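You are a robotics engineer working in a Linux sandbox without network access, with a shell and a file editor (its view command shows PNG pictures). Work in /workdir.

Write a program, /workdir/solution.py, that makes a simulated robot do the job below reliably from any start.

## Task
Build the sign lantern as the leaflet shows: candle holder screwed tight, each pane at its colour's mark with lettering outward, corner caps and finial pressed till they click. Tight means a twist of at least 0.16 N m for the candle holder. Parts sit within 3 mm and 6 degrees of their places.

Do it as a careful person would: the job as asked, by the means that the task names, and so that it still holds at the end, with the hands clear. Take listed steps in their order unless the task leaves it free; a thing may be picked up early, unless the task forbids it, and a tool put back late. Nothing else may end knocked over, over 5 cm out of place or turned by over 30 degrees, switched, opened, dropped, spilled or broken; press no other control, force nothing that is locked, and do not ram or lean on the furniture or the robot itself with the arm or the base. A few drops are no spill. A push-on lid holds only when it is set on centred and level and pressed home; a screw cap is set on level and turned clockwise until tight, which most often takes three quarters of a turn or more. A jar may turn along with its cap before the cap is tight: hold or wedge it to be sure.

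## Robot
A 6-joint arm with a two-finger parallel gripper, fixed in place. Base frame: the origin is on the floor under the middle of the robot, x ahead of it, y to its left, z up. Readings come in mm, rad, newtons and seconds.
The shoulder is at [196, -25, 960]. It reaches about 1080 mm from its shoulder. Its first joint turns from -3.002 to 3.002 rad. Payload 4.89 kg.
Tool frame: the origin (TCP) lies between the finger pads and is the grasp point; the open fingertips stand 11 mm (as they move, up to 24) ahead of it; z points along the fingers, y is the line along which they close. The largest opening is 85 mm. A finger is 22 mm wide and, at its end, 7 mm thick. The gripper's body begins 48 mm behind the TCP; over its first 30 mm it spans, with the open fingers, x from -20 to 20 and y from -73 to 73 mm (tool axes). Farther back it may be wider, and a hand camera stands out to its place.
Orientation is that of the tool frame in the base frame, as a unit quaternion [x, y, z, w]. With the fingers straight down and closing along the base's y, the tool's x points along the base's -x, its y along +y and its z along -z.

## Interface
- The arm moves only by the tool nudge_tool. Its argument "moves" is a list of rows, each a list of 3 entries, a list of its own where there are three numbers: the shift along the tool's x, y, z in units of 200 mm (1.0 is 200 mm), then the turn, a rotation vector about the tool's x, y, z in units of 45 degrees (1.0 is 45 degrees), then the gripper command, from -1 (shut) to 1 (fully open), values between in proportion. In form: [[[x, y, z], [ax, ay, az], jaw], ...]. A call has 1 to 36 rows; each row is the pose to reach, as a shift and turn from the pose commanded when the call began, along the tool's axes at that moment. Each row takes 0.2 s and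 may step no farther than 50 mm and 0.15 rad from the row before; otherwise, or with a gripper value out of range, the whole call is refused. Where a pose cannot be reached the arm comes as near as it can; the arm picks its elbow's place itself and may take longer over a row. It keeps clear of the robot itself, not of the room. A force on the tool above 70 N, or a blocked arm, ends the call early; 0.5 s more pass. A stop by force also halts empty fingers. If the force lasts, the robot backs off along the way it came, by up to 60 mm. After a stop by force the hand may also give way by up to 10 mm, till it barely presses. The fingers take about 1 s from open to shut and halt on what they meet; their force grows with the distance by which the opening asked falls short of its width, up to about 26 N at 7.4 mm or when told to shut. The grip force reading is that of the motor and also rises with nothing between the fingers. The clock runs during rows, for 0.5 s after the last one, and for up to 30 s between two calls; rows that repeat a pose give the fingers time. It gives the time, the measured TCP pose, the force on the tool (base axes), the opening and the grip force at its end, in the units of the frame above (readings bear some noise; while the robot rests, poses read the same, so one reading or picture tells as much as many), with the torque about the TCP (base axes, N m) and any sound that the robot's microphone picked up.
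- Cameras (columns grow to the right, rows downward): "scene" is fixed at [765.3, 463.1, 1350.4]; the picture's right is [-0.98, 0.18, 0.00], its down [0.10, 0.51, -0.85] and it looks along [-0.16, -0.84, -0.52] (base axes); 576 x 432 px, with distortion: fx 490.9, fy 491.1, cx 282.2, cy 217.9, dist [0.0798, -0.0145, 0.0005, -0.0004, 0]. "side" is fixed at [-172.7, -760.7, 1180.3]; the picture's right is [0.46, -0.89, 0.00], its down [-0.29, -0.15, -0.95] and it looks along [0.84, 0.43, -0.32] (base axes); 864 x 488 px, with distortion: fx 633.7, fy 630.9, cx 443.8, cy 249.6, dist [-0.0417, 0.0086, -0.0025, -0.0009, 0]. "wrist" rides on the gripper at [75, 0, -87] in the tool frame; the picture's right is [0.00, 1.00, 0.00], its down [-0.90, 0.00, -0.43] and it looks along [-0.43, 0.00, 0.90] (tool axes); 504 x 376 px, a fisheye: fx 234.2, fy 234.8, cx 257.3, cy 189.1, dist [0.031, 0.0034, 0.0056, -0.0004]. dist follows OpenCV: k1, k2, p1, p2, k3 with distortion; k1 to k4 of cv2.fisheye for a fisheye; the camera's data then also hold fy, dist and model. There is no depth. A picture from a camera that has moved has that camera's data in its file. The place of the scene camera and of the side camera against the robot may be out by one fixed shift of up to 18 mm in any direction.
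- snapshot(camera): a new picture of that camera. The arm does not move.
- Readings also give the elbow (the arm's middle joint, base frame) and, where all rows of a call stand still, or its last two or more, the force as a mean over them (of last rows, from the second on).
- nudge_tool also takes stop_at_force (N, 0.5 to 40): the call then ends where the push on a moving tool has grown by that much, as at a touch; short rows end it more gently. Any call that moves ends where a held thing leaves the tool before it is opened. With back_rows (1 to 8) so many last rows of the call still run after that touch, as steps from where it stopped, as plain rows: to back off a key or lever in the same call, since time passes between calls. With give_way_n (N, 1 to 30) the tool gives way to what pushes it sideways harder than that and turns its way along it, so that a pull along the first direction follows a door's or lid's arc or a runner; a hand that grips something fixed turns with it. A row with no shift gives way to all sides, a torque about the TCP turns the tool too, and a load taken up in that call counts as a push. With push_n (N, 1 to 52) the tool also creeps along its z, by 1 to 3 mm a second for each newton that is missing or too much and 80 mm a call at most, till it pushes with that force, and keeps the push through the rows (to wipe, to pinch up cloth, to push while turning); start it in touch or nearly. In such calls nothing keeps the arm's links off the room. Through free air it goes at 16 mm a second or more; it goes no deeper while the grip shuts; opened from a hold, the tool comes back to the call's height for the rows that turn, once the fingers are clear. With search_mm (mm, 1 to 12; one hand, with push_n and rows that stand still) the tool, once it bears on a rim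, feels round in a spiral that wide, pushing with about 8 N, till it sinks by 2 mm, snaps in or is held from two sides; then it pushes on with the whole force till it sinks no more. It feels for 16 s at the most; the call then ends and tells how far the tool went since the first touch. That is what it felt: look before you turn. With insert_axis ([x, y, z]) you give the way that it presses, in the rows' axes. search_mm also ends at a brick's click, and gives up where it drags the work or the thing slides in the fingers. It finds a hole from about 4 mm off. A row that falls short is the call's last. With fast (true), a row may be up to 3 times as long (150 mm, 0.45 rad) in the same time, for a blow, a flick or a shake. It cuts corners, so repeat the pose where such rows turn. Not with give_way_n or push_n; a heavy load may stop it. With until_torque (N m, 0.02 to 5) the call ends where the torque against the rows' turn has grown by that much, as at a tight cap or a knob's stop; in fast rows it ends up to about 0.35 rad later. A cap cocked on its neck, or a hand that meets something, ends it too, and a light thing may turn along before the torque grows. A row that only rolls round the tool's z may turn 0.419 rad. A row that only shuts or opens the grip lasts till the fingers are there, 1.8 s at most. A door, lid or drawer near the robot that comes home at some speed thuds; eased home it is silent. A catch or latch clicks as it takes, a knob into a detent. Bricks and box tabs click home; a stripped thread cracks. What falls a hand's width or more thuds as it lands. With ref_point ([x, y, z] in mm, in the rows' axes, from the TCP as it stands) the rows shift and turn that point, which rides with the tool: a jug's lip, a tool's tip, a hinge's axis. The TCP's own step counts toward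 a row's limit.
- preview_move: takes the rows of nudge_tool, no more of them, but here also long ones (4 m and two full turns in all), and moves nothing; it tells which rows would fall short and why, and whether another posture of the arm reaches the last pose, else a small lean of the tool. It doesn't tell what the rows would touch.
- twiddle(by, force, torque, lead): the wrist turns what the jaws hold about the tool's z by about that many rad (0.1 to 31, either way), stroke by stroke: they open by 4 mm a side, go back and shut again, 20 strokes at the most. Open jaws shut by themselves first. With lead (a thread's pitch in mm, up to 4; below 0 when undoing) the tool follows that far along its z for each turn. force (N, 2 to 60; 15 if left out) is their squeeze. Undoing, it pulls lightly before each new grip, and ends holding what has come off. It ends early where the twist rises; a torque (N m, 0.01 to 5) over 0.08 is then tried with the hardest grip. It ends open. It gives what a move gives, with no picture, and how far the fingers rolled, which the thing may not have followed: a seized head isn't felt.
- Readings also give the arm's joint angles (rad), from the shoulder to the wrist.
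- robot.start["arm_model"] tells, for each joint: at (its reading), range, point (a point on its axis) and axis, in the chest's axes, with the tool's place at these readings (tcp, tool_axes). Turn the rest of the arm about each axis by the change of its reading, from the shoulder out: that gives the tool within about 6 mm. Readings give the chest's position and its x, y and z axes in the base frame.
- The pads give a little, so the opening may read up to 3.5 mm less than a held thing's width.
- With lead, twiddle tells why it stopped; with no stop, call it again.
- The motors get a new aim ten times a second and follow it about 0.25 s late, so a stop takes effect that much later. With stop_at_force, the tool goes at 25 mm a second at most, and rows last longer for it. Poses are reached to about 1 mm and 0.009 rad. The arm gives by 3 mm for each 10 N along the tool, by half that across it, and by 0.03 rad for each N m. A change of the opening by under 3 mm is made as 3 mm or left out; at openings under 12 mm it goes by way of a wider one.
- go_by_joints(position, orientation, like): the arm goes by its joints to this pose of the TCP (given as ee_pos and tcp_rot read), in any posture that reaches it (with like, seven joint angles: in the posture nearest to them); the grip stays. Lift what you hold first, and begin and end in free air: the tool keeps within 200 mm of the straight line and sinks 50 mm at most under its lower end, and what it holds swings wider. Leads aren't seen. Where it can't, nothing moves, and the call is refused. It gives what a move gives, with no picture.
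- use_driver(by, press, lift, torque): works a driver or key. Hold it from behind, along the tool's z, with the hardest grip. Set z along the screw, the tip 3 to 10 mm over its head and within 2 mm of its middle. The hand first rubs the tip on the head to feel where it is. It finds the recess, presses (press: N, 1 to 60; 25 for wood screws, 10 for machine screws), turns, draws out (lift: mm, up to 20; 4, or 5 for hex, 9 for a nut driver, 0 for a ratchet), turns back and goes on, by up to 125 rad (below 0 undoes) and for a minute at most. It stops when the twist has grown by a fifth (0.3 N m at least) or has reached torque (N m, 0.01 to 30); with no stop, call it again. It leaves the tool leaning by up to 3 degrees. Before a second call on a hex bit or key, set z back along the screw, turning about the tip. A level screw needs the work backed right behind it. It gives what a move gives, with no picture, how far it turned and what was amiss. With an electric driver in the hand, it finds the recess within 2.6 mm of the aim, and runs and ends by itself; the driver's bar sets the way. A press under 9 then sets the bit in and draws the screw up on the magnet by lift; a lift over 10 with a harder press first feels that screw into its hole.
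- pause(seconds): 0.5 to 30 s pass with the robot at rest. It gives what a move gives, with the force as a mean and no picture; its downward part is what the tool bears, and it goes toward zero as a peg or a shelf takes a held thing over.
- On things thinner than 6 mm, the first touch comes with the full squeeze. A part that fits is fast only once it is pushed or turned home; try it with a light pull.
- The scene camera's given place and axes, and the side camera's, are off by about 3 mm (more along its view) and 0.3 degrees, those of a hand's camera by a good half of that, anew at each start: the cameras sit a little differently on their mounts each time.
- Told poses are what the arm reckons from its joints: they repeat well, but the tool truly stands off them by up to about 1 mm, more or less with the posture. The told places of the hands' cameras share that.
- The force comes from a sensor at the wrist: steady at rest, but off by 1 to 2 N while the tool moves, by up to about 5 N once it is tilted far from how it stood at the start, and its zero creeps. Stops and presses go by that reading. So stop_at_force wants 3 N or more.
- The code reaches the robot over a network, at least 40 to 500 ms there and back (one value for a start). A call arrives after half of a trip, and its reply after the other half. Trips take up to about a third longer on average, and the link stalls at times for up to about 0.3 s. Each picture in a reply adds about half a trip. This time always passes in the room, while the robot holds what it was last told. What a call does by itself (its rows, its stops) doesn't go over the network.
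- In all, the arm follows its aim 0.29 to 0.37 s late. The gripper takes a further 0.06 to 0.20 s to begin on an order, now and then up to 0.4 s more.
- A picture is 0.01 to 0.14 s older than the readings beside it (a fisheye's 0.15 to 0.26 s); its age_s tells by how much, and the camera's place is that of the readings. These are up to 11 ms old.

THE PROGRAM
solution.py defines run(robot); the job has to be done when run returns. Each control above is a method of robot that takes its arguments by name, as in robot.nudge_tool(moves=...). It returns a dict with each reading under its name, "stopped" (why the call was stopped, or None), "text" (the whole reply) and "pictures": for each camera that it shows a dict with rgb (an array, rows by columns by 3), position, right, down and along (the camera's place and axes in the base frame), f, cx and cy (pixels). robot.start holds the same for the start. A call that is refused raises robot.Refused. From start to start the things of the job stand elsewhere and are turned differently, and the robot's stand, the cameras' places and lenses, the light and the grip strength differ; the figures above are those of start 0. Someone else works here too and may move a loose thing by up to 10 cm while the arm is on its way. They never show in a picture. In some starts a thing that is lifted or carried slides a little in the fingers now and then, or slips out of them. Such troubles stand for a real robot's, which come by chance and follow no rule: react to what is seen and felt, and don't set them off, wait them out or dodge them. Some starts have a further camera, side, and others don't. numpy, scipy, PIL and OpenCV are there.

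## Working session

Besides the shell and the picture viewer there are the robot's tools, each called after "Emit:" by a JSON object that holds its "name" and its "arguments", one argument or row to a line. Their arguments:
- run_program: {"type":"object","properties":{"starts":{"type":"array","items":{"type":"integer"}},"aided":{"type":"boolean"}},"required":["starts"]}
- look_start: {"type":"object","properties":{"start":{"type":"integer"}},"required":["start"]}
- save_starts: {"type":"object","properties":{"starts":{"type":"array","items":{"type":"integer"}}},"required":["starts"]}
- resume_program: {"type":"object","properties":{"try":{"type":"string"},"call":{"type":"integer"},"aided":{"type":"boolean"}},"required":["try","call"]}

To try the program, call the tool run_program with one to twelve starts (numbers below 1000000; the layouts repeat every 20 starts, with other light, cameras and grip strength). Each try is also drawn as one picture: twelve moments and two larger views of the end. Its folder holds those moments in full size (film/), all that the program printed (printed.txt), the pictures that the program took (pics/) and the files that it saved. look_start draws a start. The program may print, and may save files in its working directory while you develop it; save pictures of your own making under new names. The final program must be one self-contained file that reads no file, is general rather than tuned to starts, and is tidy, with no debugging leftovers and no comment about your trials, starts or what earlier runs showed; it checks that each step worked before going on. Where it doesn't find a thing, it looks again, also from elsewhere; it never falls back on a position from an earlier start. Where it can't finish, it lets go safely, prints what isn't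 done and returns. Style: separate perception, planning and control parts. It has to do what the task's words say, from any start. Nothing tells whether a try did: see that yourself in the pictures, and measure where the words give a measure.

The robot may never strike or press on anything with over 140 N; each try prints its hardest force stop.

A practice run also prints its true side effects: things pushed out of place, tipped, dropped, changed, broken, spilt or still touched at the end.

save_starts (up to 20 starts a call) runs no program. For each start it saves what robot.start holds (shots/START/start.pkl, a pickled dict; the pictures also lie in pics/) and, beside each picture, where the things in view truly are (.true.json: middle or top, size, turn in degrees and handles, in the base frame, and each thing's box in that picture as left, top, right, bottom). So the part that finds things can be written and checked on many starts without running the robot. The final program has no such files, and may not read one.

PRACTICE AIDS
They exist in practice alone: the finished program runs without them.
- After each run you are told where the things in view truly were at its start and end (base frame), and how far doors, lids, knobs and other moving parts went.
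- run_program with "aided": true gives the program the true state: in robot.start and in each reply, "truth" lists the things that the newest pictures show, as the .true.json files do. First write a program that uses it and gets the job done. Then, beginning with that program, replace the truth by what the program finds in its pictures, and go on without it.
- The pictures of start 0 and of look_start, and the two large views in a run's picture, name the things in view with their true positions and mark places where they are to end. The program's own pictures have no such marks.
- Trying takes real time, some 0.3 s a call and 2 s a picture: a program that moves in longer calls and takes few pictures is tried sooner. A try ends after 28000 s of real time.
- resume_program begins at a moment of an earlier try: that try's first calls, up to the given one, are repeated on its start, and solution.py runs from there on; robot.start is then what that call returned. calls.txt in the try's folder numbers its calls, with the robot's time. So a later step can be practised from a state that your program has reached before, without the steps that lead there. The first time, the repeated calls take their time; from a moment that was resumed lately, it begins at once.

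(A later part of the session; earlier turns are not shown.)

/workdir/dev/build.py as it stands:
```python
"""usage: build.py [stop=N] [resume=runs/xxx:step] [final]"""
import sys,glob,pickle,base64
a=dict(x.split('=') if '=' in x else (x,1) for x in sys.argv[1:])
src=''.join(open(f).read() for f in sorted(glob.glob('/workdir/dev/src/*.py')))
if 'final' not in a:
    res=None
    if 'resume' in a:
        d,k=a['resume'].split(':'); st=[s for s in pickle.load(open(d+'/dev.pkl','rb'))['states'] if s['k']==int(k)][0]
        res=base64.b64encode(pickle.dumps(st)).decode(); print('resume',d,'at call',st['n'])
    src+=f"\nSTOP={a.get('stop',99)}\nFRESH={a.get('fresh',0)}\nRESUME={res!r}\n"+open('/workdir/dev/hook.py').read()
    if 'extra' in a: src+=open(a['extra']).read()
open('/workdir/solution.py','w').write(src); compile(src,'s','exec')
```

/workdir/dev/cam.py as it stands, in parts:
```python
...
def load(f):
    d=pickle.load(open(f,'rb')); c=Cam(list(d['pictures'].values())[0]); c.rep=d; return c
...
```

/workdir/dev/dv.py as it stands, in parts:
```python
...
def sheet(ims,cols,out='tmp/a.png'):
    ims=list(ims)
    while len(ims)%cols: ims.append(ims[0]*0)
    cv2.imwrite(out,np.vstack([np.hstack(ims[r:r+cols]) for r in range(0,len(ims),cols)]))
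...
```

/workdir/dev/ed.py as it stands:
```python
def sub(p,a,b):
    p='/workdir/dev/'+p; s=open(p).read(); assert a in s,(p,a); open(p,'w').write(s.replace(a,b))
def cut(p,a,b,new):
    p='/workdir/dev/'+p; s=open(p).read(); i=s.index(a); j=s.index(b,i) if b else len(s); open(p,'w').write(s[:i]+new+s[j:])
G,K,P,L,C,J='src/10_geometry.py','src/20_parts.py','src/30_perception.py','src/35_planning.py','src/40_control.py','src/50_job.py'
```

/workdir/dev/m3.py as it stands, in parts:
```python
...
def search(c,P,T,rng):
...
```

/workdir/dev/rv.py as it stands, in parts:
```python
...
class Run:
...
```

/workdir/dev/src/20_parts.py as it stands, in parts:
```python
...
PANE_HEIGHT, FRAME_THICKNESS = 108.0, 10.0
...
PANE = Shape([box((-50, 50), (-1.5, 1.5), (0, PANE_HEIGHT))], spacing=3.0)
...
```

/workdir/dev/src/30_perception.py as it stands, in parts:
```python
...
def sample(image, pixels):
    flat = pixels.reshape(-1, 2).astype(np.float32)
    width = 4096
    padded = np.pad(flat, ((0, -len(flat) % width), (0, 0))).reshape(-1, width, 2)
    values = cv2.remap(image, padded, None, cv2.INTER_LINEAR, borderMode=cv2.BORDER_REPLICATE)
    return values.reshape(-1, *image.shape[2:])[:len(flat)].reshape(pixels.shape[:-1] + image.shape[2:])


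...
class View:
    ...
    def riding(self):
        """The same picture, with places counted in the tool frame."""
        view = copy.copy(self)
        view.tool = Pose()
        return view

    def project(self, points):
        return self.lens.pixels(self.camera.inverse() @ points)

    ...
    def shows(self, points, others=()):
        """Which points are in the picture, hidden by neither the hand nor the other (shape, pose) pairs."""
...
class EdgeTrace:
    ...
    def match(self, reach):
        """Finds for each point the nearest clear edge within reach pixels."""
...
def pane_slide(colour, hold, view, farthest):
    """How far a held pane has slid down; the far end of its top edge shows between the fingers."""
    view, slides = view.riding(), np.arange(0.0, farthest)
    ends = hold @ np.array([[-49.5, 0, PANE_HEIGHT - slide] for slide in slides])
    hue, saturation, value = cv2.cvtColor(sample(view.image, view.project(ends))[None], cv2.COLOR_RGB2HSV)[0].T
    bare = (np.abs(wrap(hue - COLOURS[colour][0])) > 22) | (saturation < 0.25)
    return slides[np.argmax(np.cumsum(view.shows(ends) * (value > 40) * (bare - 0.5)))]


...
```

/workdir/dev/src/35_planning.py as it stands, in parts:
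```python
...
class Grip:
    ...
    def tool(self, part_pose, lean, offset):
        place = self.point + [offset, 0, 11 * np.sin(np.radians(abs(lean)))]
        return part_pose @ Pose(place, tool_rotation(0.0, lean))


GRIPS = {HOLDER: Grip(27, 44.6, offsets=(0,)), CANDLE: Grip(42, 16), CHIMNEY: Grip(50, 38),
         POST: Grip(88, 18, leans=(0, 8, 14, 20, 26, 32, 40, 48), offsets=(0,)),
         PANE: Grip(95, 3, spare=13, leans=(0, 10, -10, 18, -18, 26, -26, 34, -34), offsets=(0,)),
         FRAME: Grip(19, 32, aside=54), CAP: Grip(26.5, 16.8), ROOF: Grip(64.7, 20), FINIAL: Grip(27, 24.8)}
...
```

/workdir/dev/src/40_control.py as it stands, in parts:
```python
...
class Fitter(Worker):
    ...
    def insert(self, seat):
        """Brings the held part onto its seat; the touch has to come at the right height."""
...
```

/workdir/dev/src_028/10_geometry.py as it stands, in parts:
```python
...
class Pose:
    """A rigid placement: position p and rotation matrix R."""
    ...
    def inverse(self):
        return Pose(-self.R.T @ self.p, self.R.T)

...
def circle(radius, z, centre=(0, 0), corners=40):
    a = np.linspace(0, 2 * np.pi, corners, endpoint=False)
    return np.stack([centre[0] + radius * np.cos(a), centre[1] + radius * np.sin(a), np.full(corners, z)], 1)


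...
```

Emit:
{"name": "run_program", "arguments": {
  "starts": [506,508,509,510]
}}

```text
start 506: the program ran to its end; ended at 1383 s after 616 calls; force stops 0; side effects: none; picture: runs/033_start506/film.png
truly, at the start (base frame, mm): sign lantern base middle [591.0, -232.0, 751.0], turned -135.0 degrees; sign candle middle [433.0, -324.0, 759.0], turned -131.0 degrees; glass chimney middle [544.0, -420.0, 770.0], turned -131.0 degrees; lantern post middle [914.0, -82.0, 807.0], turned -142.0 degrees; lantern post middle [865.0, -119.0, 807.0], turned -142.0 degrees; lantern post middle [816.0, -157.0, 807.0], turned -142.0 degrees; lantern post middle [767.0, -195.0, 807.0], turned -142.0 degrees; green lantern pane middle [400.0, -484.0, 788.0], turned -131.0 degrees; orange lantern pane middle [465.0, -540.0, 788.0], turned -131.0 degrees; blue lantern pane middle [367.0, -456.0, 788.0], turned -131.0 degrees; yellow lantern pane middle [432.0, -512.0, 788.0], turned -131.0 degrees; lantern top frame middle [777.0, 18.0, 747.0], turned -142.0 degrees; lantern roof middle [325.0, -385.0, 765.0], turned -106.0 degrees; candle holder middle [484.0, -368.0, 747.0], turned -131.0 degrees; corner cap middle [639.0, -16.0, 743.0], turned -142.0 degrees; corner cap middle [671.0, -58.0, 743.0], turned -142.0 degrees
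truly, at the end (base frame, mm): sign lantern base middle [591.0, -231.0, 751.0], turned -135.0 degrees; sign candle middle [591.0, -232.0, 800.0], turned -115.0 degrees; glass chimney middle [591.0, -232.0, 811.0], turned -110.0 degrees; lantern post middle [669.0, -232.0, 816.0], turned 135.0 degrees; lantern post middle [513.0, -231.0, 816.0], turned -135.0 degrees; lantern post middle [591.0, -153.0, 816.0], turned 136.0 degrees; lantern post middle [591.0, -309.0, 816.0], turned 135.0 degrees; green lantern pane middle [551.0, -193.0, 812.0], turned -135.0 degrees; orange lantern pane middle [553.0, -271.0, 812.0], turned -45.0 degrees; blue lantern pane middle [630.0, -270.0, 812.0], turned 45.0 degrees; yellow lantern pane middle [629.0, -192.0, 812.0], turned 135.0 degrees; lantern top frame middle [591.0, -232.0, 873.0], turned 135.0 degrees; lantern roof middle [322.0, -381.0, 765.0], turned -107.0 degrees; candle holder middle [591.0, -231.0, 774.0], turned -18.0 degrees; corner cap middle [639.0, -16.0, 743.0], turned -142.0 degrees; corner cap middle [671.0, -58.0, 743.0], turned -142.0 degrees
The lantern is built.

start 508: the program ran to its end; ended at 1264 s after 633 calls; force stops 0; side effects: none; picture: runs/033_start508/film.png
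truly, at the start (base frame, mm): sign lantern base middle [600.0, -427.0, 751.0], turned -142.0 degrees; sign candle middle [416.0, -494.0, 759.0], turned -135.0 degrees; glass chimney middle [520.0, -598.0, 770.0], turned -135.0 degrees; lantern post middle [884.0, -236.0, 807.0], turned -135.0 degrees; lantern post middle [840.0, -280.0, 807.0], turned -135.0 degrees; lantern post middle [796.0, -324.0, 807.0], turned -135.0 degrees; lantern post middle [752.0, -368.0, 807.0], turned -135.0 degrees; green lantern pane middle [370.0, -650.0, 788.0], turned -135.0 degrees; orange lantern pane middle [431.0, -711.0, 788.0], turned -135.0 degrees; blue lantern pane middle [340.0, -620.0, 788.0], turned -135.0 degrees; yellow lantern pane middle [401.0, -681.0, 788.0], turned -135.0 degrees; lantern top frame middle [735.0, -156.0, 747.0], turned -135.0 degrees; lantern roof middle [282.0, -562.0, 765.0], turned -135.0 degrees; candle holder middle [463.0, -541.0, 747.0], turned -135.0 degrees; corner cap middle [603.0, -207.0, 743.0], turned -135.0 degrees; corner cap middle [640.0, -244.0, 743.0], turned -135.0 degrees
truly, at the end (base frame, mm): sign lantern base middle [600.0, -428.0, 751.0], turned -142.0 degrees; sign candle middle [600.0, -427.0, 800.0], turned -112.0 degrees; glass chimney middle [600.0, -426.0, 811.0], turned -126.0 degrees; lantern post middle [677.0, -436.0, 816.0], turned 128.0 degrees; lantern post middle [609.0, -350.0, 816.0], turned -142.0 degrees; lantern post middle [591.0, -505.0, 816.0], turned 128.0 degrees; lantern post middle [523.0, -418.0, 816.0], turned -143.0 degrees; green lantern pane middle [566.0, -384.0, 812.0], turned -141.0 degrees; orange lantern pane middle [558.0, -462.0, 812.0], turned -51.0 degrees; blue lantern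 pane middle [635.0, -470.0, 812.0], turned 39.0 degrees; yellow lantern pane middle [643.0, -393.0, 812.0], turned 129.0 degrees; lantern top frame middle [600.0, -427.0, 873.0], turned 128.0 degrees; lantern roof middle [283.0, -563.0, 765.0], turned -135.0 degrees; candle holder middle [600.0, -428.0, 774.0], turned 52.0 degrees; corner cap middle [603.0, -207.0, 743.0], turned -135.0 degrees; corner cap middle [640.0, -244.0, 743.0], turned -135.0 degrees
The orange pane has slipped out of the fingers.
The lantern is built.

start 509: the program ran to its end; ended at 1254 s after 612 calls; force stops 0; side effects: none; picture: runs/033_start509/film.png
truly, at the start (base frame, mm): sign lantern base middle [648.0, -273.0, 751.0], turned -149.0 degrees; sign candle middle [510.0, -396.0, 759.0], turned -130.0 degrees; glass chimney middle [622.0, -491.0, 770.0], turned -130.0 degrees; lantern post middle [998.0, -133.0, 807.0], turned -136.0 degrees; lantern post middle [953.0, -176.0, 807.0], turned -136.0 degrees; lantern post middle [909.0, -220.0, 807.0], turned -136.0 degrees; lantern post middle [865.0, -263.0, 807.0], turned -136.0 degrees; green lantern pane middle [478.0, -556.0, 788.0], turned -130.0 degrees; orange lantern pane middle [543.0, -612.0, 788.0], turned -130.0 degrees; blue lantern pane middle [445.0, -529.0, 788.0], turned -130.0 degrees; yellow lantern pane middle [510.0, -584.0, 788.0], turned -130.0 degrees; lantern top frame middle [850.0, -51.0, 747.0], turned -136.0 degrees; lantern roof middle [402.0, -452.0, 765.0], turned -22.0 degrees; candle holder middle [561.0, -439.0, 747.0], turned -130.0 degrees; corner cap middle [717.0, -101.0, 743.0], turned -136.0 degrees; corner cap middle [754.0, -138.0, 743.0], turned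 -136.0 degrees
truly, at the end (base frame, mm): sign lantern base middle [648.0, -272.0, 751.0], turned -149.0 degrees; sign candle middle [648.0, -272.0, 800.0], turned -114.0 degrees; glass chimney middle [648.0, -272.0, 811.0], turned -114.0 degrees; lantern post middle [630.0, -348.0, 816.0], turned -149.0 degrees; lantern post middle [667.0, -197.0, 816.0], turned 121.0 degrees; lantern post middle [572.0, -254.0, 816.0], turned -149.0 degrees; lantern post middle [724.0, -291.0, 816.0], turned 123.0 degrees; green lantern pane middle [618.0, -226.0, 812.0], turned -149.0 degrees; orange lantern pane middle [602.0, -302.0, 812.0], turned -59.0 degrees; blue lantern pane middle [676.0, -320.0, 812.0], turned 31.0 degrees; yellow lantern pane middle [695.0, -244.0, 812.0], turned 121.0 degrees; lantern top frame middle [648.0, -273.0, 873.0], turned 121.0 degrees; lantern roof middle [401.0, -451.0, 765.0], turned -22.0 degrees; candle holder middle [648.0, -272.0, 774.0], turned -19.0 degrees; corner cap middle [717.0, -101.0, 743.0], turned -136.0 degrees; corner cap middle [754.0, -138.0, 743.0], turned -136.0 degrees
The lantern is built.

start 510: the program ran to its end; ended at 1428 s after 599 calls; force stops 0; side effects: none; picture: runs/033_start510/film.png
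truly, at the start (base frame, mm): sign lantern base middle [720.0, -346.0, 751.0], turned -57.0 degrees; sign candle middle [557.0, -423.0, 759.0], turned -135.0 degrees; glass chimney middle [661.0, -527.0, 770.0], turned -135.0 degrees; lantern post middle [1033.0, -165.0, 807.0], turned -136.0 degrees; lantern post middle [988.0, -208.0, 807.0], turned -136.0 degrees; lantern post middle [943.0, -250.0, 807.0], turned -136.0 degrees; lantern post middle [899.0, -293.0, 807.0], turned -136.0 degrees; green lantern pane middle [512.0, -579.0, 788.0], turned -135.0 degrees; orange lantern pane middle [573.0, -640.0, 788.0], turned -135.0 degrees; blue lantern pane middle [482.0, -549.0, 788.0], turned -135.0 degrees; yellow lantern pane middle [542.0, -610.0, 788.0], turned -135.0 degrees; lantern top frame middle [887.0, -81.0, 747.0], turned -136.0 degrees; lantern roof middle [424.0, -491.0, 765.0], turned -135.0 degrees; candle holder middle [605.0, -470.0, 747.0], turned -135.0 degrees; corner cap middle [753.0, -129.0, 743.0], turned -136.0 degrees; corner cap middle [789.0, -167.0, 743.0], turned -136.0 degrees
truly, at the end (base frame, mm): sign lantern base middle [720.0, -347.0, 751.0], turned -57.0 degrees; sign candle middle [720.0, -346.0, 800.0], turned -117.0 degrees; glass chimney middle [720.0, -347.0, 811.0], turned -117.0 degrees; lantern post middle [703.0, -423.0, 816.0], turned -147.0 degrees; lantern post middle [643.0, -330.0, 816.0], turned -148.0 degrees; lantern post middle [736.0, -270.0, 816.0], turned -147.0 degrees; lantern post middle [796.0, -363.0, 816.0], turned 123.0 degrees; green lantern pane middle [673.0, -376.0, 812.0], turned -58.0 degrees; orange lantern pane middle [749.0, -393.0, 812.0], turned 33.0 degrees; blue lantern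 pane middle [766.0, -317.0, 812.0], turned 123.0 degrees; yellow lantern pane middle [690.0, -301.0, 812.0], turned -147.0 degrees; lantern top frame middle [719.0, -346.0, 873.0], turned 123.0 degrees; lantern roof middle [423.0, -490.0, 765.0], turned -135.0 degrees; candle holder middle [720.0, -347.0, 774.0], turned 57.0 degrees; corner cap middle [753.0, -129.0, 743.0], turned -136.0 degrees; corner cap middle [789.0, -167.0, 743.0], turned -136.0 degrees
The lantern is built.
```

```bash
cd /workdir && python dev/build.py final; for s in 506 508 509 510; do echo == $s; grep -E "^====|NOTE|probe.feel" runs/033_start$s/log.txt | awk '/^====/{printf "\n%s %s %s:",$3,$4,$5; next}/probe.feel/{printf /stopped/?" X":" o"; next}{sub(/NOTE /,""); sub(/\[.*/,""); printf " | %s",$0}' | grep -v "cap\|finding"; echo; done
```

```text
== 506

candle holder : | staged slide 11 | slide seen 11.0 o | put back | found candle holder 
candle  : | staged slide 16 | slide seen 16.8 o | put back | found candle 
chimney  : | found chimney  | staged slide 21 | slide seen 21.3 o | put back | found chimney  | slide seen 9.7
post 1 : | staged slide 21 | slide seen 21.0 o | put back | found post 
post 2 : | staged slide 0 o
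post 3 : | staged slide 0 o
post 4 : | staged slide 24 | slide seen 23.5 o | put back | found post 
yellow pane : | staged slide 27 | slide seen 24.0 o | put back | found yellow pane  o
blue pane : | staged slide 21 | slide seen 18.0 X X o | put back | found blue pane  o
orange pane : | staged slide 24 | slide seen 22.0 o | put back | found orange pane  o
green pane : | staged slide 0 o o
top frame : | staged slide 8 | slide seen 7.7 o | put back | found top frame 

== 508

candle holder : | staged slide 11 | slide seen 10.8 o | put back | found candle holder 
candle  : | staged slide 16 | slide seen 15.7 o | put back | found candle 
chimney  : | staged slide 21 | slide seen 20.2 o | put back | found chimney 
post 1 : | staged slide 21 | slide seen 20.0 o | put back | found post  | slide seen 13.3 | attempt 1
post 2 : | staged slide 0 o
post 3 : | staged slide 0 o
post 4 : | staged slide 24 | slide seen 23.5 o | put back | found post 
yellow pane : | staged slide 27 | slide seen 25.0 X X X X X X X X X o
blue pane : | staged slide 21 | slide seen 18.0 X X X o | put back | found blue pane  o
orange pane : | staged slide 24 | found orange pane  o
green pane : | staged slide 0 o o
top frame : | staged slide 8 | slide seen 8.0 o | put back | found top frame 

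== 509

candle holder : | staged slide 11 | slide seen 10.0 o | put back | found candle holder 
candle  : | staged slide 16 | slide seen 16.7 o | put back | found candle 
chimney  : | staged slide 21 | slide seen 19.7 o | put back | found chimney 
post 1 : | staged slide 21 | slide seen 38.5 o | put back | found post 
post 2 : | staged slide 0 o
post 3 : | staged slide 0 o
post 4 : | staged slide 24 | slide seen 22.5 o | put back | found post 
yellow pane : | staged slide 27 | slide seen 24.0 X X o | put back | found yellow pane  o
blue pane : | staged slide 21 | slide seen 19.0 o | put back | found blue pane  o
orange pane : | staged slide 24 | slide seen 22.0 o | put back | found orange pane  o
green pane : | staged slide 0 o o
top frame : | staged slide 8 | slide seen 7.5 o | put back | found top frame 

== 510

candle holder : | staged slide 11 | slide seen 11.2 o | put back | found candle holder 
candle  : | staged slide 16 | slide seen 16.8 o | put back | found candle 
chimney  : | staged slide 21 | slide seen 20.5 o | put back | found chimney 
post 1 : | staged slide 21 | slide seen 19.5 o | put back | found post 
post 2 : | staged slide 0 o
post 3 : | staged slide 0 o
post 4 : | staged slide 24 | slide seen 22.0 o | put back | found post 
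yellow pane : | staged slide 27 | slide seen 16.0 o
blue pane : | staged slide 21 | slide seen 15.0 o
orange pane : | staged slide 24 | slide seen 22.0 o | put back | found orange pane  o
green pane : | staged slide 0 o o
top frame : | staged slide 8 | slide seen 8.0 o | put back | found top frame 
```

```bash
cd /workdir && awk '/==== 8 /,/==== 9 /' runs/033_start508/log.txt | grep -E "fit PANE|probe.feel|work_fingers|settle" | cut -c1-150 | head -18; awk '/==== 8 /,/==== 10 /' runs/033_start510/log.txt | grep -E "lift |took"; awk '/==== 8 /,/==== 9 /' runs/033_start508/log.txt | grep -E "lift "
```

```text
    fit PANE [ 403.1 -681.4  733.2] yaw 46.0 tilt 1.4 sup 0.72/327 d=[-0.48, -0.41, -0.0] r=[ 0.  -0.   0.3]
    fit PANE [ 412.8 -669.3  733.1] yaw -134.0 tilt 1.2 sup 0.82/129 d=[9.74, 12.13, -0.04] r=[0.1 0.1 0.1]
    fit PANE [ 402.8 -680.6  733.2] yaw -133.3 tilt 1.2 sup 0.62/465 d=[-0.24, 0.79, -0.02] r=[0.1 0.2 0.7]
#393 try_to_take.work_fingers n=3  t=794.1 p=[402.3, -679.7, 827.7] r=226.2/-0.0,-0.3 F=[1.6, -0.3, 0.0] T=[-0.23, -0.06, -0.14] w=3.2/20.1 mean force
#395 _lf.work_fingers n=3  t=796.0 p=[401.9, -679.4, 827.7] r=226.6/-0.4,0.1 F=[0.4, 0.9, -0.7] T=[-0.14, 0.04, 0.02] w=12.8/0.1 mean force: [0.6, 0.7
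#397 _lf.work_fingers n=3  t=799.4 p=[402.1, -679.3, 854.3] r=226.2/-0.3,0.0 F=[0.9, -1.0, -0.9] T=[-0.03, -0.02, -0.22] w=3.2/20.5 mean force: [0.71,
#400 settle.move n=5  t=803.0 p=[402.9, -680.2, 877.7] r=226.5/0.4,0.0 F=[1.1, 0.9, -1.6] T=[-0.15, 0.15, 0.02] w=2.8/20.4 
#402 probe.feel n=13 {'stop_at_force': 3.0} t=805.6 p=[403.1, -680.2, 874.7] r=226.6/0.4,0.0 F=[0.2, 0.1, -0.8] T=[-0.07, 0.03, 0.03] w=2.8/20.3 stopp
#405 probe.feel n=15 {'stop_at_force': 3.0} t=810.8 p=[402.6, -682.2, 874.7] r=226.5/0.3,0.1 F=[0.0, 0.1, 0.2] T=[-0.05, 0.02, 0.02] w=2.8/20.1 stoppe
#408 probe.feel n=15 {'stop_at_force': 3.0} t=816.2 p=[401.9, -680.1, 874.1] r=226.5/0.3,0.1 F=[0.9, 0.4, 0.0] T=[-0.09, 0.11, 0.03] w=2.8/20.1 stoppe
#411 probe.feel n=14 {'stop_at_force': 3.0} t=821.3 p=[402.4, -681.7, 874.7] r=226.7/0.3,0.1 F=[0.5, 0.1, 0.4] T=[-0.03, 0.06, 0.03] w=2.8/20.8 stoppe
#414 probe.feel n=15 {'stop_at_force': 3.0} t=826.6 p=[402.6, -679.9, 874.7] r=226.5/0.3,0.1 F=[0.0, 0.2, 0.0] T=[-0.05, 0.01, 0.03] w=2.8/20.4 stoppe
#417 probe.feel n=15 {'stop_at_force': 3.0} t=832.0 p=[404.7, -682.6, 874.7] r=226.7/0.2,0.1 F=[0.4, -0.1, -0.2] T=[-0.01, 0.09, 0.02] w=2.8/20.3 stop
#420 probe.feel n=15 {'stop_at_force': 3.0} t=837.4 p=[401.0, -679.3, 874.2] r=226.7/0.4,0.0 F=[-0.8, 0.1, -0.1] T=[-0.07, -0.11, 0.04] w=2.8/19.9 sto
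#423 probe.feel n=14 {'stop_at_force': 3.0} t=842.5 p=[400.5, -682.6, 874.7] r=226.7/0.3,0.1 F=[0.4, 0.8, 0.5] T=[-0.14, 0.07, 0.03] w=2.8/20.7 stoppe
#426 probe.feel n=15 {'stop_at_force': 3.0} t=847.7 p=[404.4, -678.8, 874.7] r=226.5/0.3,0.1 F=[-0.2, -0.1, -0.2] T=[-0.02, 0.0, 0.02] w=2.8/20.1 stop
#435 settle.move n=5  t=864.7 p=[643.0, -392.4, 991.9] r=128.8/-0.2,0.1 F=[0.8, 0.1, -1.7] T=[-0.03, 0.11, 0.03] w=2.8/20.4 
#436 settle.move n=5  t=866.4 p=[643.8, -391.8, 991.3] r=128.8/-0.2,0.1 F=[0.2, 0.1, -1.0] T=[-0.03, 0.03, 0.01] w=2.8/20.4 
#405 LOOK 101 take._lf.lift [ 542.1 -610.4  879.8]
    took lean 0 offset 0
    step took 77s
#440 LOOK 109 take._lf.lift [ 481.8 -549.1  879.7]
    took lean 0 offset 0
    step took 64s
#399 LOOK 103 take._lf.lift [ 402.1 -679.8  878.1]
```

```bash
cd /workdir && cat > tmp/v.py <<'E'
import sys; sys.path.insert(0,'/workdir/dev')
from rv import *
r=Run('runs/033_start510'); ims=[]
hold=GRIPS[PANE].tool(Pose(),0,0).inverse()
for k,c in ((100,'yellow'),(101,'yellow'),(108,'blue'),(109,'blue')):
    v=r[k].riding(); ends = hold @ np.array([[-49.5, 0, PANE_HEIGHT - s] for s in range(37)])
    hsv=cv2.cvtColor(sample(v.image, v.project(ends))[None], cv2.COLOR_RGB2HSV)[0]
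    print(k,[tuple(int(x) for x in h*[1,100,1]) for h in hsv[12:32:2]])
    im=cv2.resize(v.image[200:360,220:300,::-1].astype(np.uint8),None,fx=3.5,fy=3.5,interpolation=cv2.INTER_CUBIC)
    for p in v.project(ends)[::6]: cv2.circle(im,(int((p[0]-220)*3.5+25),int((p[1]-200)*3.5)),2,(255,0,255),-1)
    ims.append(im)
sheet(ims,4)
E
python tmp/v.py
```

```text
100 [(50, 85, 178), (50, 86, 169), (50, 86, 160), (50, 87, 150), (50, 87, 137), (50, 89, 120), (50, 88, 109), (50, 88, 97), (50, 88, 83), (50, 89, 69)]
101 [(18, 63, 76), (17, 61, 62), (14, 58, 44), (11, 49, 28), (327, 18, 21), (237, 12, 31), (53, 12, 34), (50, 63, 134), (50, 76, 220), (51, 80, 214)]
108 [(212, 79, 145), (211, 80, 136), (212, 81, 130), (211, 83, 118), (211, 85, 107), (211, 86, 94), (210, 87, 81), (211, 90, 71), (211, 91, 62), (211, 92, 52)]
109 [(24, 87, 70), (21, 79, 59), (294, 18, 18), (217, 94, 16), (211, 70, 103), (211, 73, 178), (212, 75, 174), (212, 76, 169), (211, 78, 161), (210, 80, 156)]
```

View /workdir/tmp/a.png

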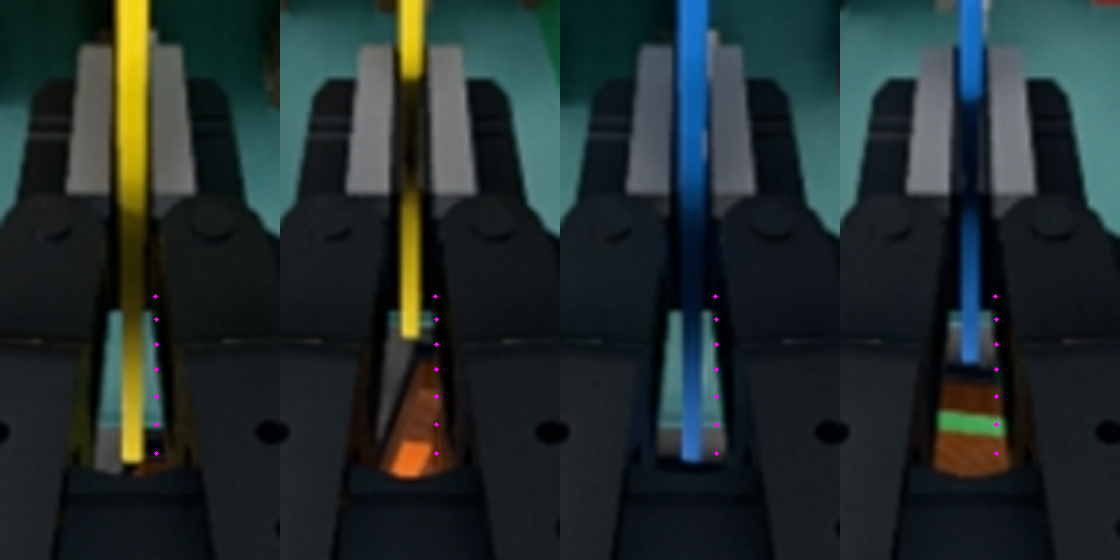

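```bash
cd /workdir && cat > tmp/e4.py <<'E'
import sys; sys.path.insert(0,'/workdir/dev')
from ed import *
sub(P,'''    return slides[np.argmax(np.cumsum(view.shows(ends) * (value > 40) * (bare - 0.5)))]''','''    gone = np.where(value > 40, bare - 0.5, 0.05)       # a dark spot tells little
    return slides[np.argmax(np.cumsum(view.shows(ends) * gone))]''')
E
python tmp/e4.py; cat > dev/t14.py <<'E'
import sys,re; sys.path.insert(0,'/workdir/dev')
from rv import *
data=pickle.load(open('tmp/pv.pkl','rb')); R={}; res=[]
for d,c,lean,gap,ks in data:
    r=R.setdefault(d,None) or Run(d); R[d]=r
    hold=GRIPS[PANE].tool(Pose(),lean,0).inverse(); res.append([int(pane_slide(c,hold,r[k],37)) for k in ks[:2]])
res=np.array(res); print('before',np.bincount(res[:,0])); print('at lantern',np.bincount(res[:,1]))
out=[]
for lg in sorted(glob.glob('/workdir/runs/03[123]*/log.txt')):
    r=Run(os.path.dirname(lg)); s=0
    for l in open(lg):
        if l.startswith('===='): step=l.split(' ',2)[2].strip()
        m=re.match(r'NOTE staged slide (\d+)',l)
        if m: s=int(m[1])
        if 'try_to_take' in l: s=0
        m=re.search(r'LOOK (\d+) \S*(lift|_lf) ',l)
        if m and 'pane' in step: out.append((s,int(pane_slide(step.split()[0],GRIPS[PANE].tool(Pose(),0,0).inverse(),r[int(m[1])],37))))
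print(sorted(out))
E
python dev/t14.py
```

```text
before [152]
at lantern [144   0   0   0   2   2   0   1   0   0   0   0   0   0   0   0   0   0   0   0   0   0   0   0   0   0   1   0   0   0   0   0   0   0   0   0   2]
[(0, 0), (0, 0), (0, 0), (0, 0), (0, 0), (0, 0), (0, 0), (0, 0), (0, 0), (0, 0), (0, 0), (0, 0), (0, 0), (0, 0), (0, 0), (0, 0), (0, 0), (0, 0), (0, 0), (0, 0), (0, 0), (0, 0), (0, 0), (0, 0), (0, 0), (0, 0), (0, 0), (0, 0), (0, 0), (0, 0), (0, 0), (0, 0), (0, 0), (0, 0), (0, 0), (0, 0), (21, 18), (21, 18), (21, 19), (21, 19), (24, 21), (24, 22), (24, 22), (26, 23), (26, 23), (26, 24), (26, 24), (26, 24), (26, 24), (26, 24), (26, 24), (27, 24), (27, 24), (27, 24), (27, 24), (27, 24), (27, 24), (27, 25), (27, 25), (29, 27), (29, 28), (31, 28), (31, 29), (31, 30), (31, 30), (33, 29), (33, 30), (33, 31)]
```

```bash
cd /workdir && python dev/build.py final && cp solution.py tmp/final_c.py && md5sum solution.py && awk 'length>120' solution.py; (python -m pyflakes solution.py 2>/dev/null || true); diff tmp/final_b.py solution.py
```

```text
ce34ab8627983a2692f442da2fdbdeee  solution.py
273a274
>         self.colour = signs[0][0]
606a608,617
> def pane_slide(colour, hold, view, farthest):
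>     """How far a held pane has slid down; the far end of its top edge shows between the fingers."""
>     view, slides = view.riding(), np.arange(0.0, farthest)
>     ends = hold @ np.array([[-49.5, 0, PANE_HEIGHT - slide] for slide in slides])
>     hue, saturation, value = cv2.cvtColor(sample(view.image, view.project(ends))[None], cv2.COLOR_RGB2HSV)[0].T
>     bare = (np.abs(wrap(hue - COLOURS[colour][0])) > 22) | (saturation < 0.25)
>     gone = np.where(value > 40, bare - 0.5, 0.05)       # a dark spot tells little
>     return slides[np.argmax(np.cumsum(view.shows(ends) * gone))]
> 
> 
909a921,925
>     @property
>     def overlap(self):
>         """How far it can slide down in the fingers."""
>         return min(42.0, self.shape.height - self.grip.point[2] + fingertip_lead(self.grip.width))
> 
924,925c940
<         """How far it can slide down in the fingers, and turn there about each of its axes."""
<         overlap = min(42.0, self.shape.height - self.grip.point[2] + fingertip_lead(self.grip.width))
---
>         """How far it can turn in the fingers about each of its axes."""
927,928c942,947
<             return overlap, (8, 5, 0) if self.shape is FRAME else (0, 6, 10)
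<         return overlap, (0, 14 if self.lean else 4 * knocked, 0)
---
>             return (8, 5, 0) if self.shape is FRAME else (0, 6, 10)
>         return 0, 14 if self.lean else 4 * knocked, 0
> 
>     def could_stand(self, pose):
>         """A post or a pane stands only in its rack, and that cannot have gone far."""
>         return self.shape not in (POST, PANE) or np.linalg.norm(pose.p - self.home.p) < 115
1287,1288c1306,1308
<             for pose in find_parts(part.kind, [top], kit.floor, 1, kit.taken_places(but=part)):
<                 if part.shape is POST:      # it can stand only in its rack, and square to it
---
>             poses = find_parts(part.kind, [top], kit.floor, 4, kit.taken_places(but=part))
>             for pose in filter(part.could_stand, poses):
>                 if part.shape is POST:      # it stands square to its rack
1357,1359c1377
<             if self.try_to_take(part, seat_for):
<                 self.kit.bumps = []
<                 self.arm.move(self.arm.aim.raised(LIFT))
---
>             if self.try_to_take(part, seat_for) and self.lift():
1397c1415
<                     kit.held, kit.hold = part, part.hold_in(arm.look().tool)
---
>                     kit.held, kit.hold, kit.bumps = part, part.hold_in(arm.look().tool), []
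1403a1422,1453
>     def lift(self):
>         """Lifts the held part. Returns False if it slid towards the fingertips, and so was put back."""
>         arm, part, grasp = self.arm, self.kit.held, self.arm.aim
>         arm.move(grasp.raised(LIFT))
>         slide = self.slide_seen(arm.look())
>         if slide > 0.45 * part.overlap:
>             straightened = part.upright.p - part.pose.p
>             arm.settle(part.grasp.raised(LIFT).shifted(-straightened))
>             if self.probe(part.pose.R, grasp.p[2] + slide + 8) and arm.feel(-13 * Z):
>                 self.let_go()
>                 return False
>             arm.move(arm.aim.at_height(grasp.p[2] + LIFT))
>         return True
> 
>     def slide_seen(self, view):
>         """How far a picture shows the held part to have slid down in the fingers."""
>         part = self.kit.held
>         if part.shape is PANE:
>             return pane_slide(part.kind.colour, self.first_hold, view, part.overlap)
>         hold, gain = fit_held(part.shape, self.first_hold, [view], part.overlap, part.play(False))
>         return (hold.inverse() @ self.first_hold).p[2] if gain > 0.25 else 0.0
> 
>     def probe(self, axes, height):
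>         """Lowers the tool to a height; where it is stopped, it tries beside. Returns whether it got there."""
>         arm, middle = self.arm, self.arm.aim
>         for aside in [0 * X] + [step * way for size in (1.2, 2.4) for way in (Y, X) for step in (size, -size)]:
>             arm.move(middle.shifted(axes @ aside).at_height(arm.aim.p[2]))
>             if not arm.feel(Z * (height - arm.tool.p[2]), force=3.0, row=1.3):
>                 return True
>             arm.move(arm.aim.raised(5))
>         return False
> 
1421c1471
<         hold, gain = fit_held(part.shape, self.first_hold, views, *part.play(doubt))
---
>         hold, gain = fit_held(part.shape, self.first_hold, views, part.overlap, part.play(doubt))
1423c1473
<             newest, newest_gain = fit_held(part.shape, self.first_hold, views[-1:], *part.play(doubt))
---
>             newest, newest_gain = fit_held(part.shape, self.first_hold, views[-1:], part.overlap, part.play(doubt))
1431c1481
<         if self.kit.held.shape is not PANE:     # a pane shows only its edge; the touch tells how far it has slid
---
>         if self.kit.held.shape is not PANE:     # a pane shows only its edge; the touch tells when it is home
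1469,1476c1519,1521
<         """Lowers the held pane between two pins and down two grooves; where it is stopped, it tries beside."""
<         arm, middle = self.arm, self.arm.aim
<         for aside in [0 * X] + [step * way for size in (1.2, 2.4) for way in (Y, X) for step in (size, -size)]:
<             arm.move(middle.shifted(self.kit.base.R @ seat.pose.R @ aside).at_height(arm.aim.p[2]))
<             if not arm.feel(Z * (POST_LENGTH - 12 - self.gap(seat)), force=3.0, row=1.3):
<                 arm.feel(-Z * (self.gap(seat) + 5), force=6.0, row=3.2)
<                 return
<             arm.move(arm.aim.raised(5))
---
>         """Lowers the held pane between two pins and down two grooves."""
>         if self.probe(self.kit.base.R @ seat.pose.R, self.above(seat, POST_LENGTH - 12).p[2]):
>             self.arm.feel(-Z * (self.gap(seat) + 5), force=6.0, row=3.2)
1564a1610
>                 print(f"The {part.kind.name} has slipped out of the fingers.")
```

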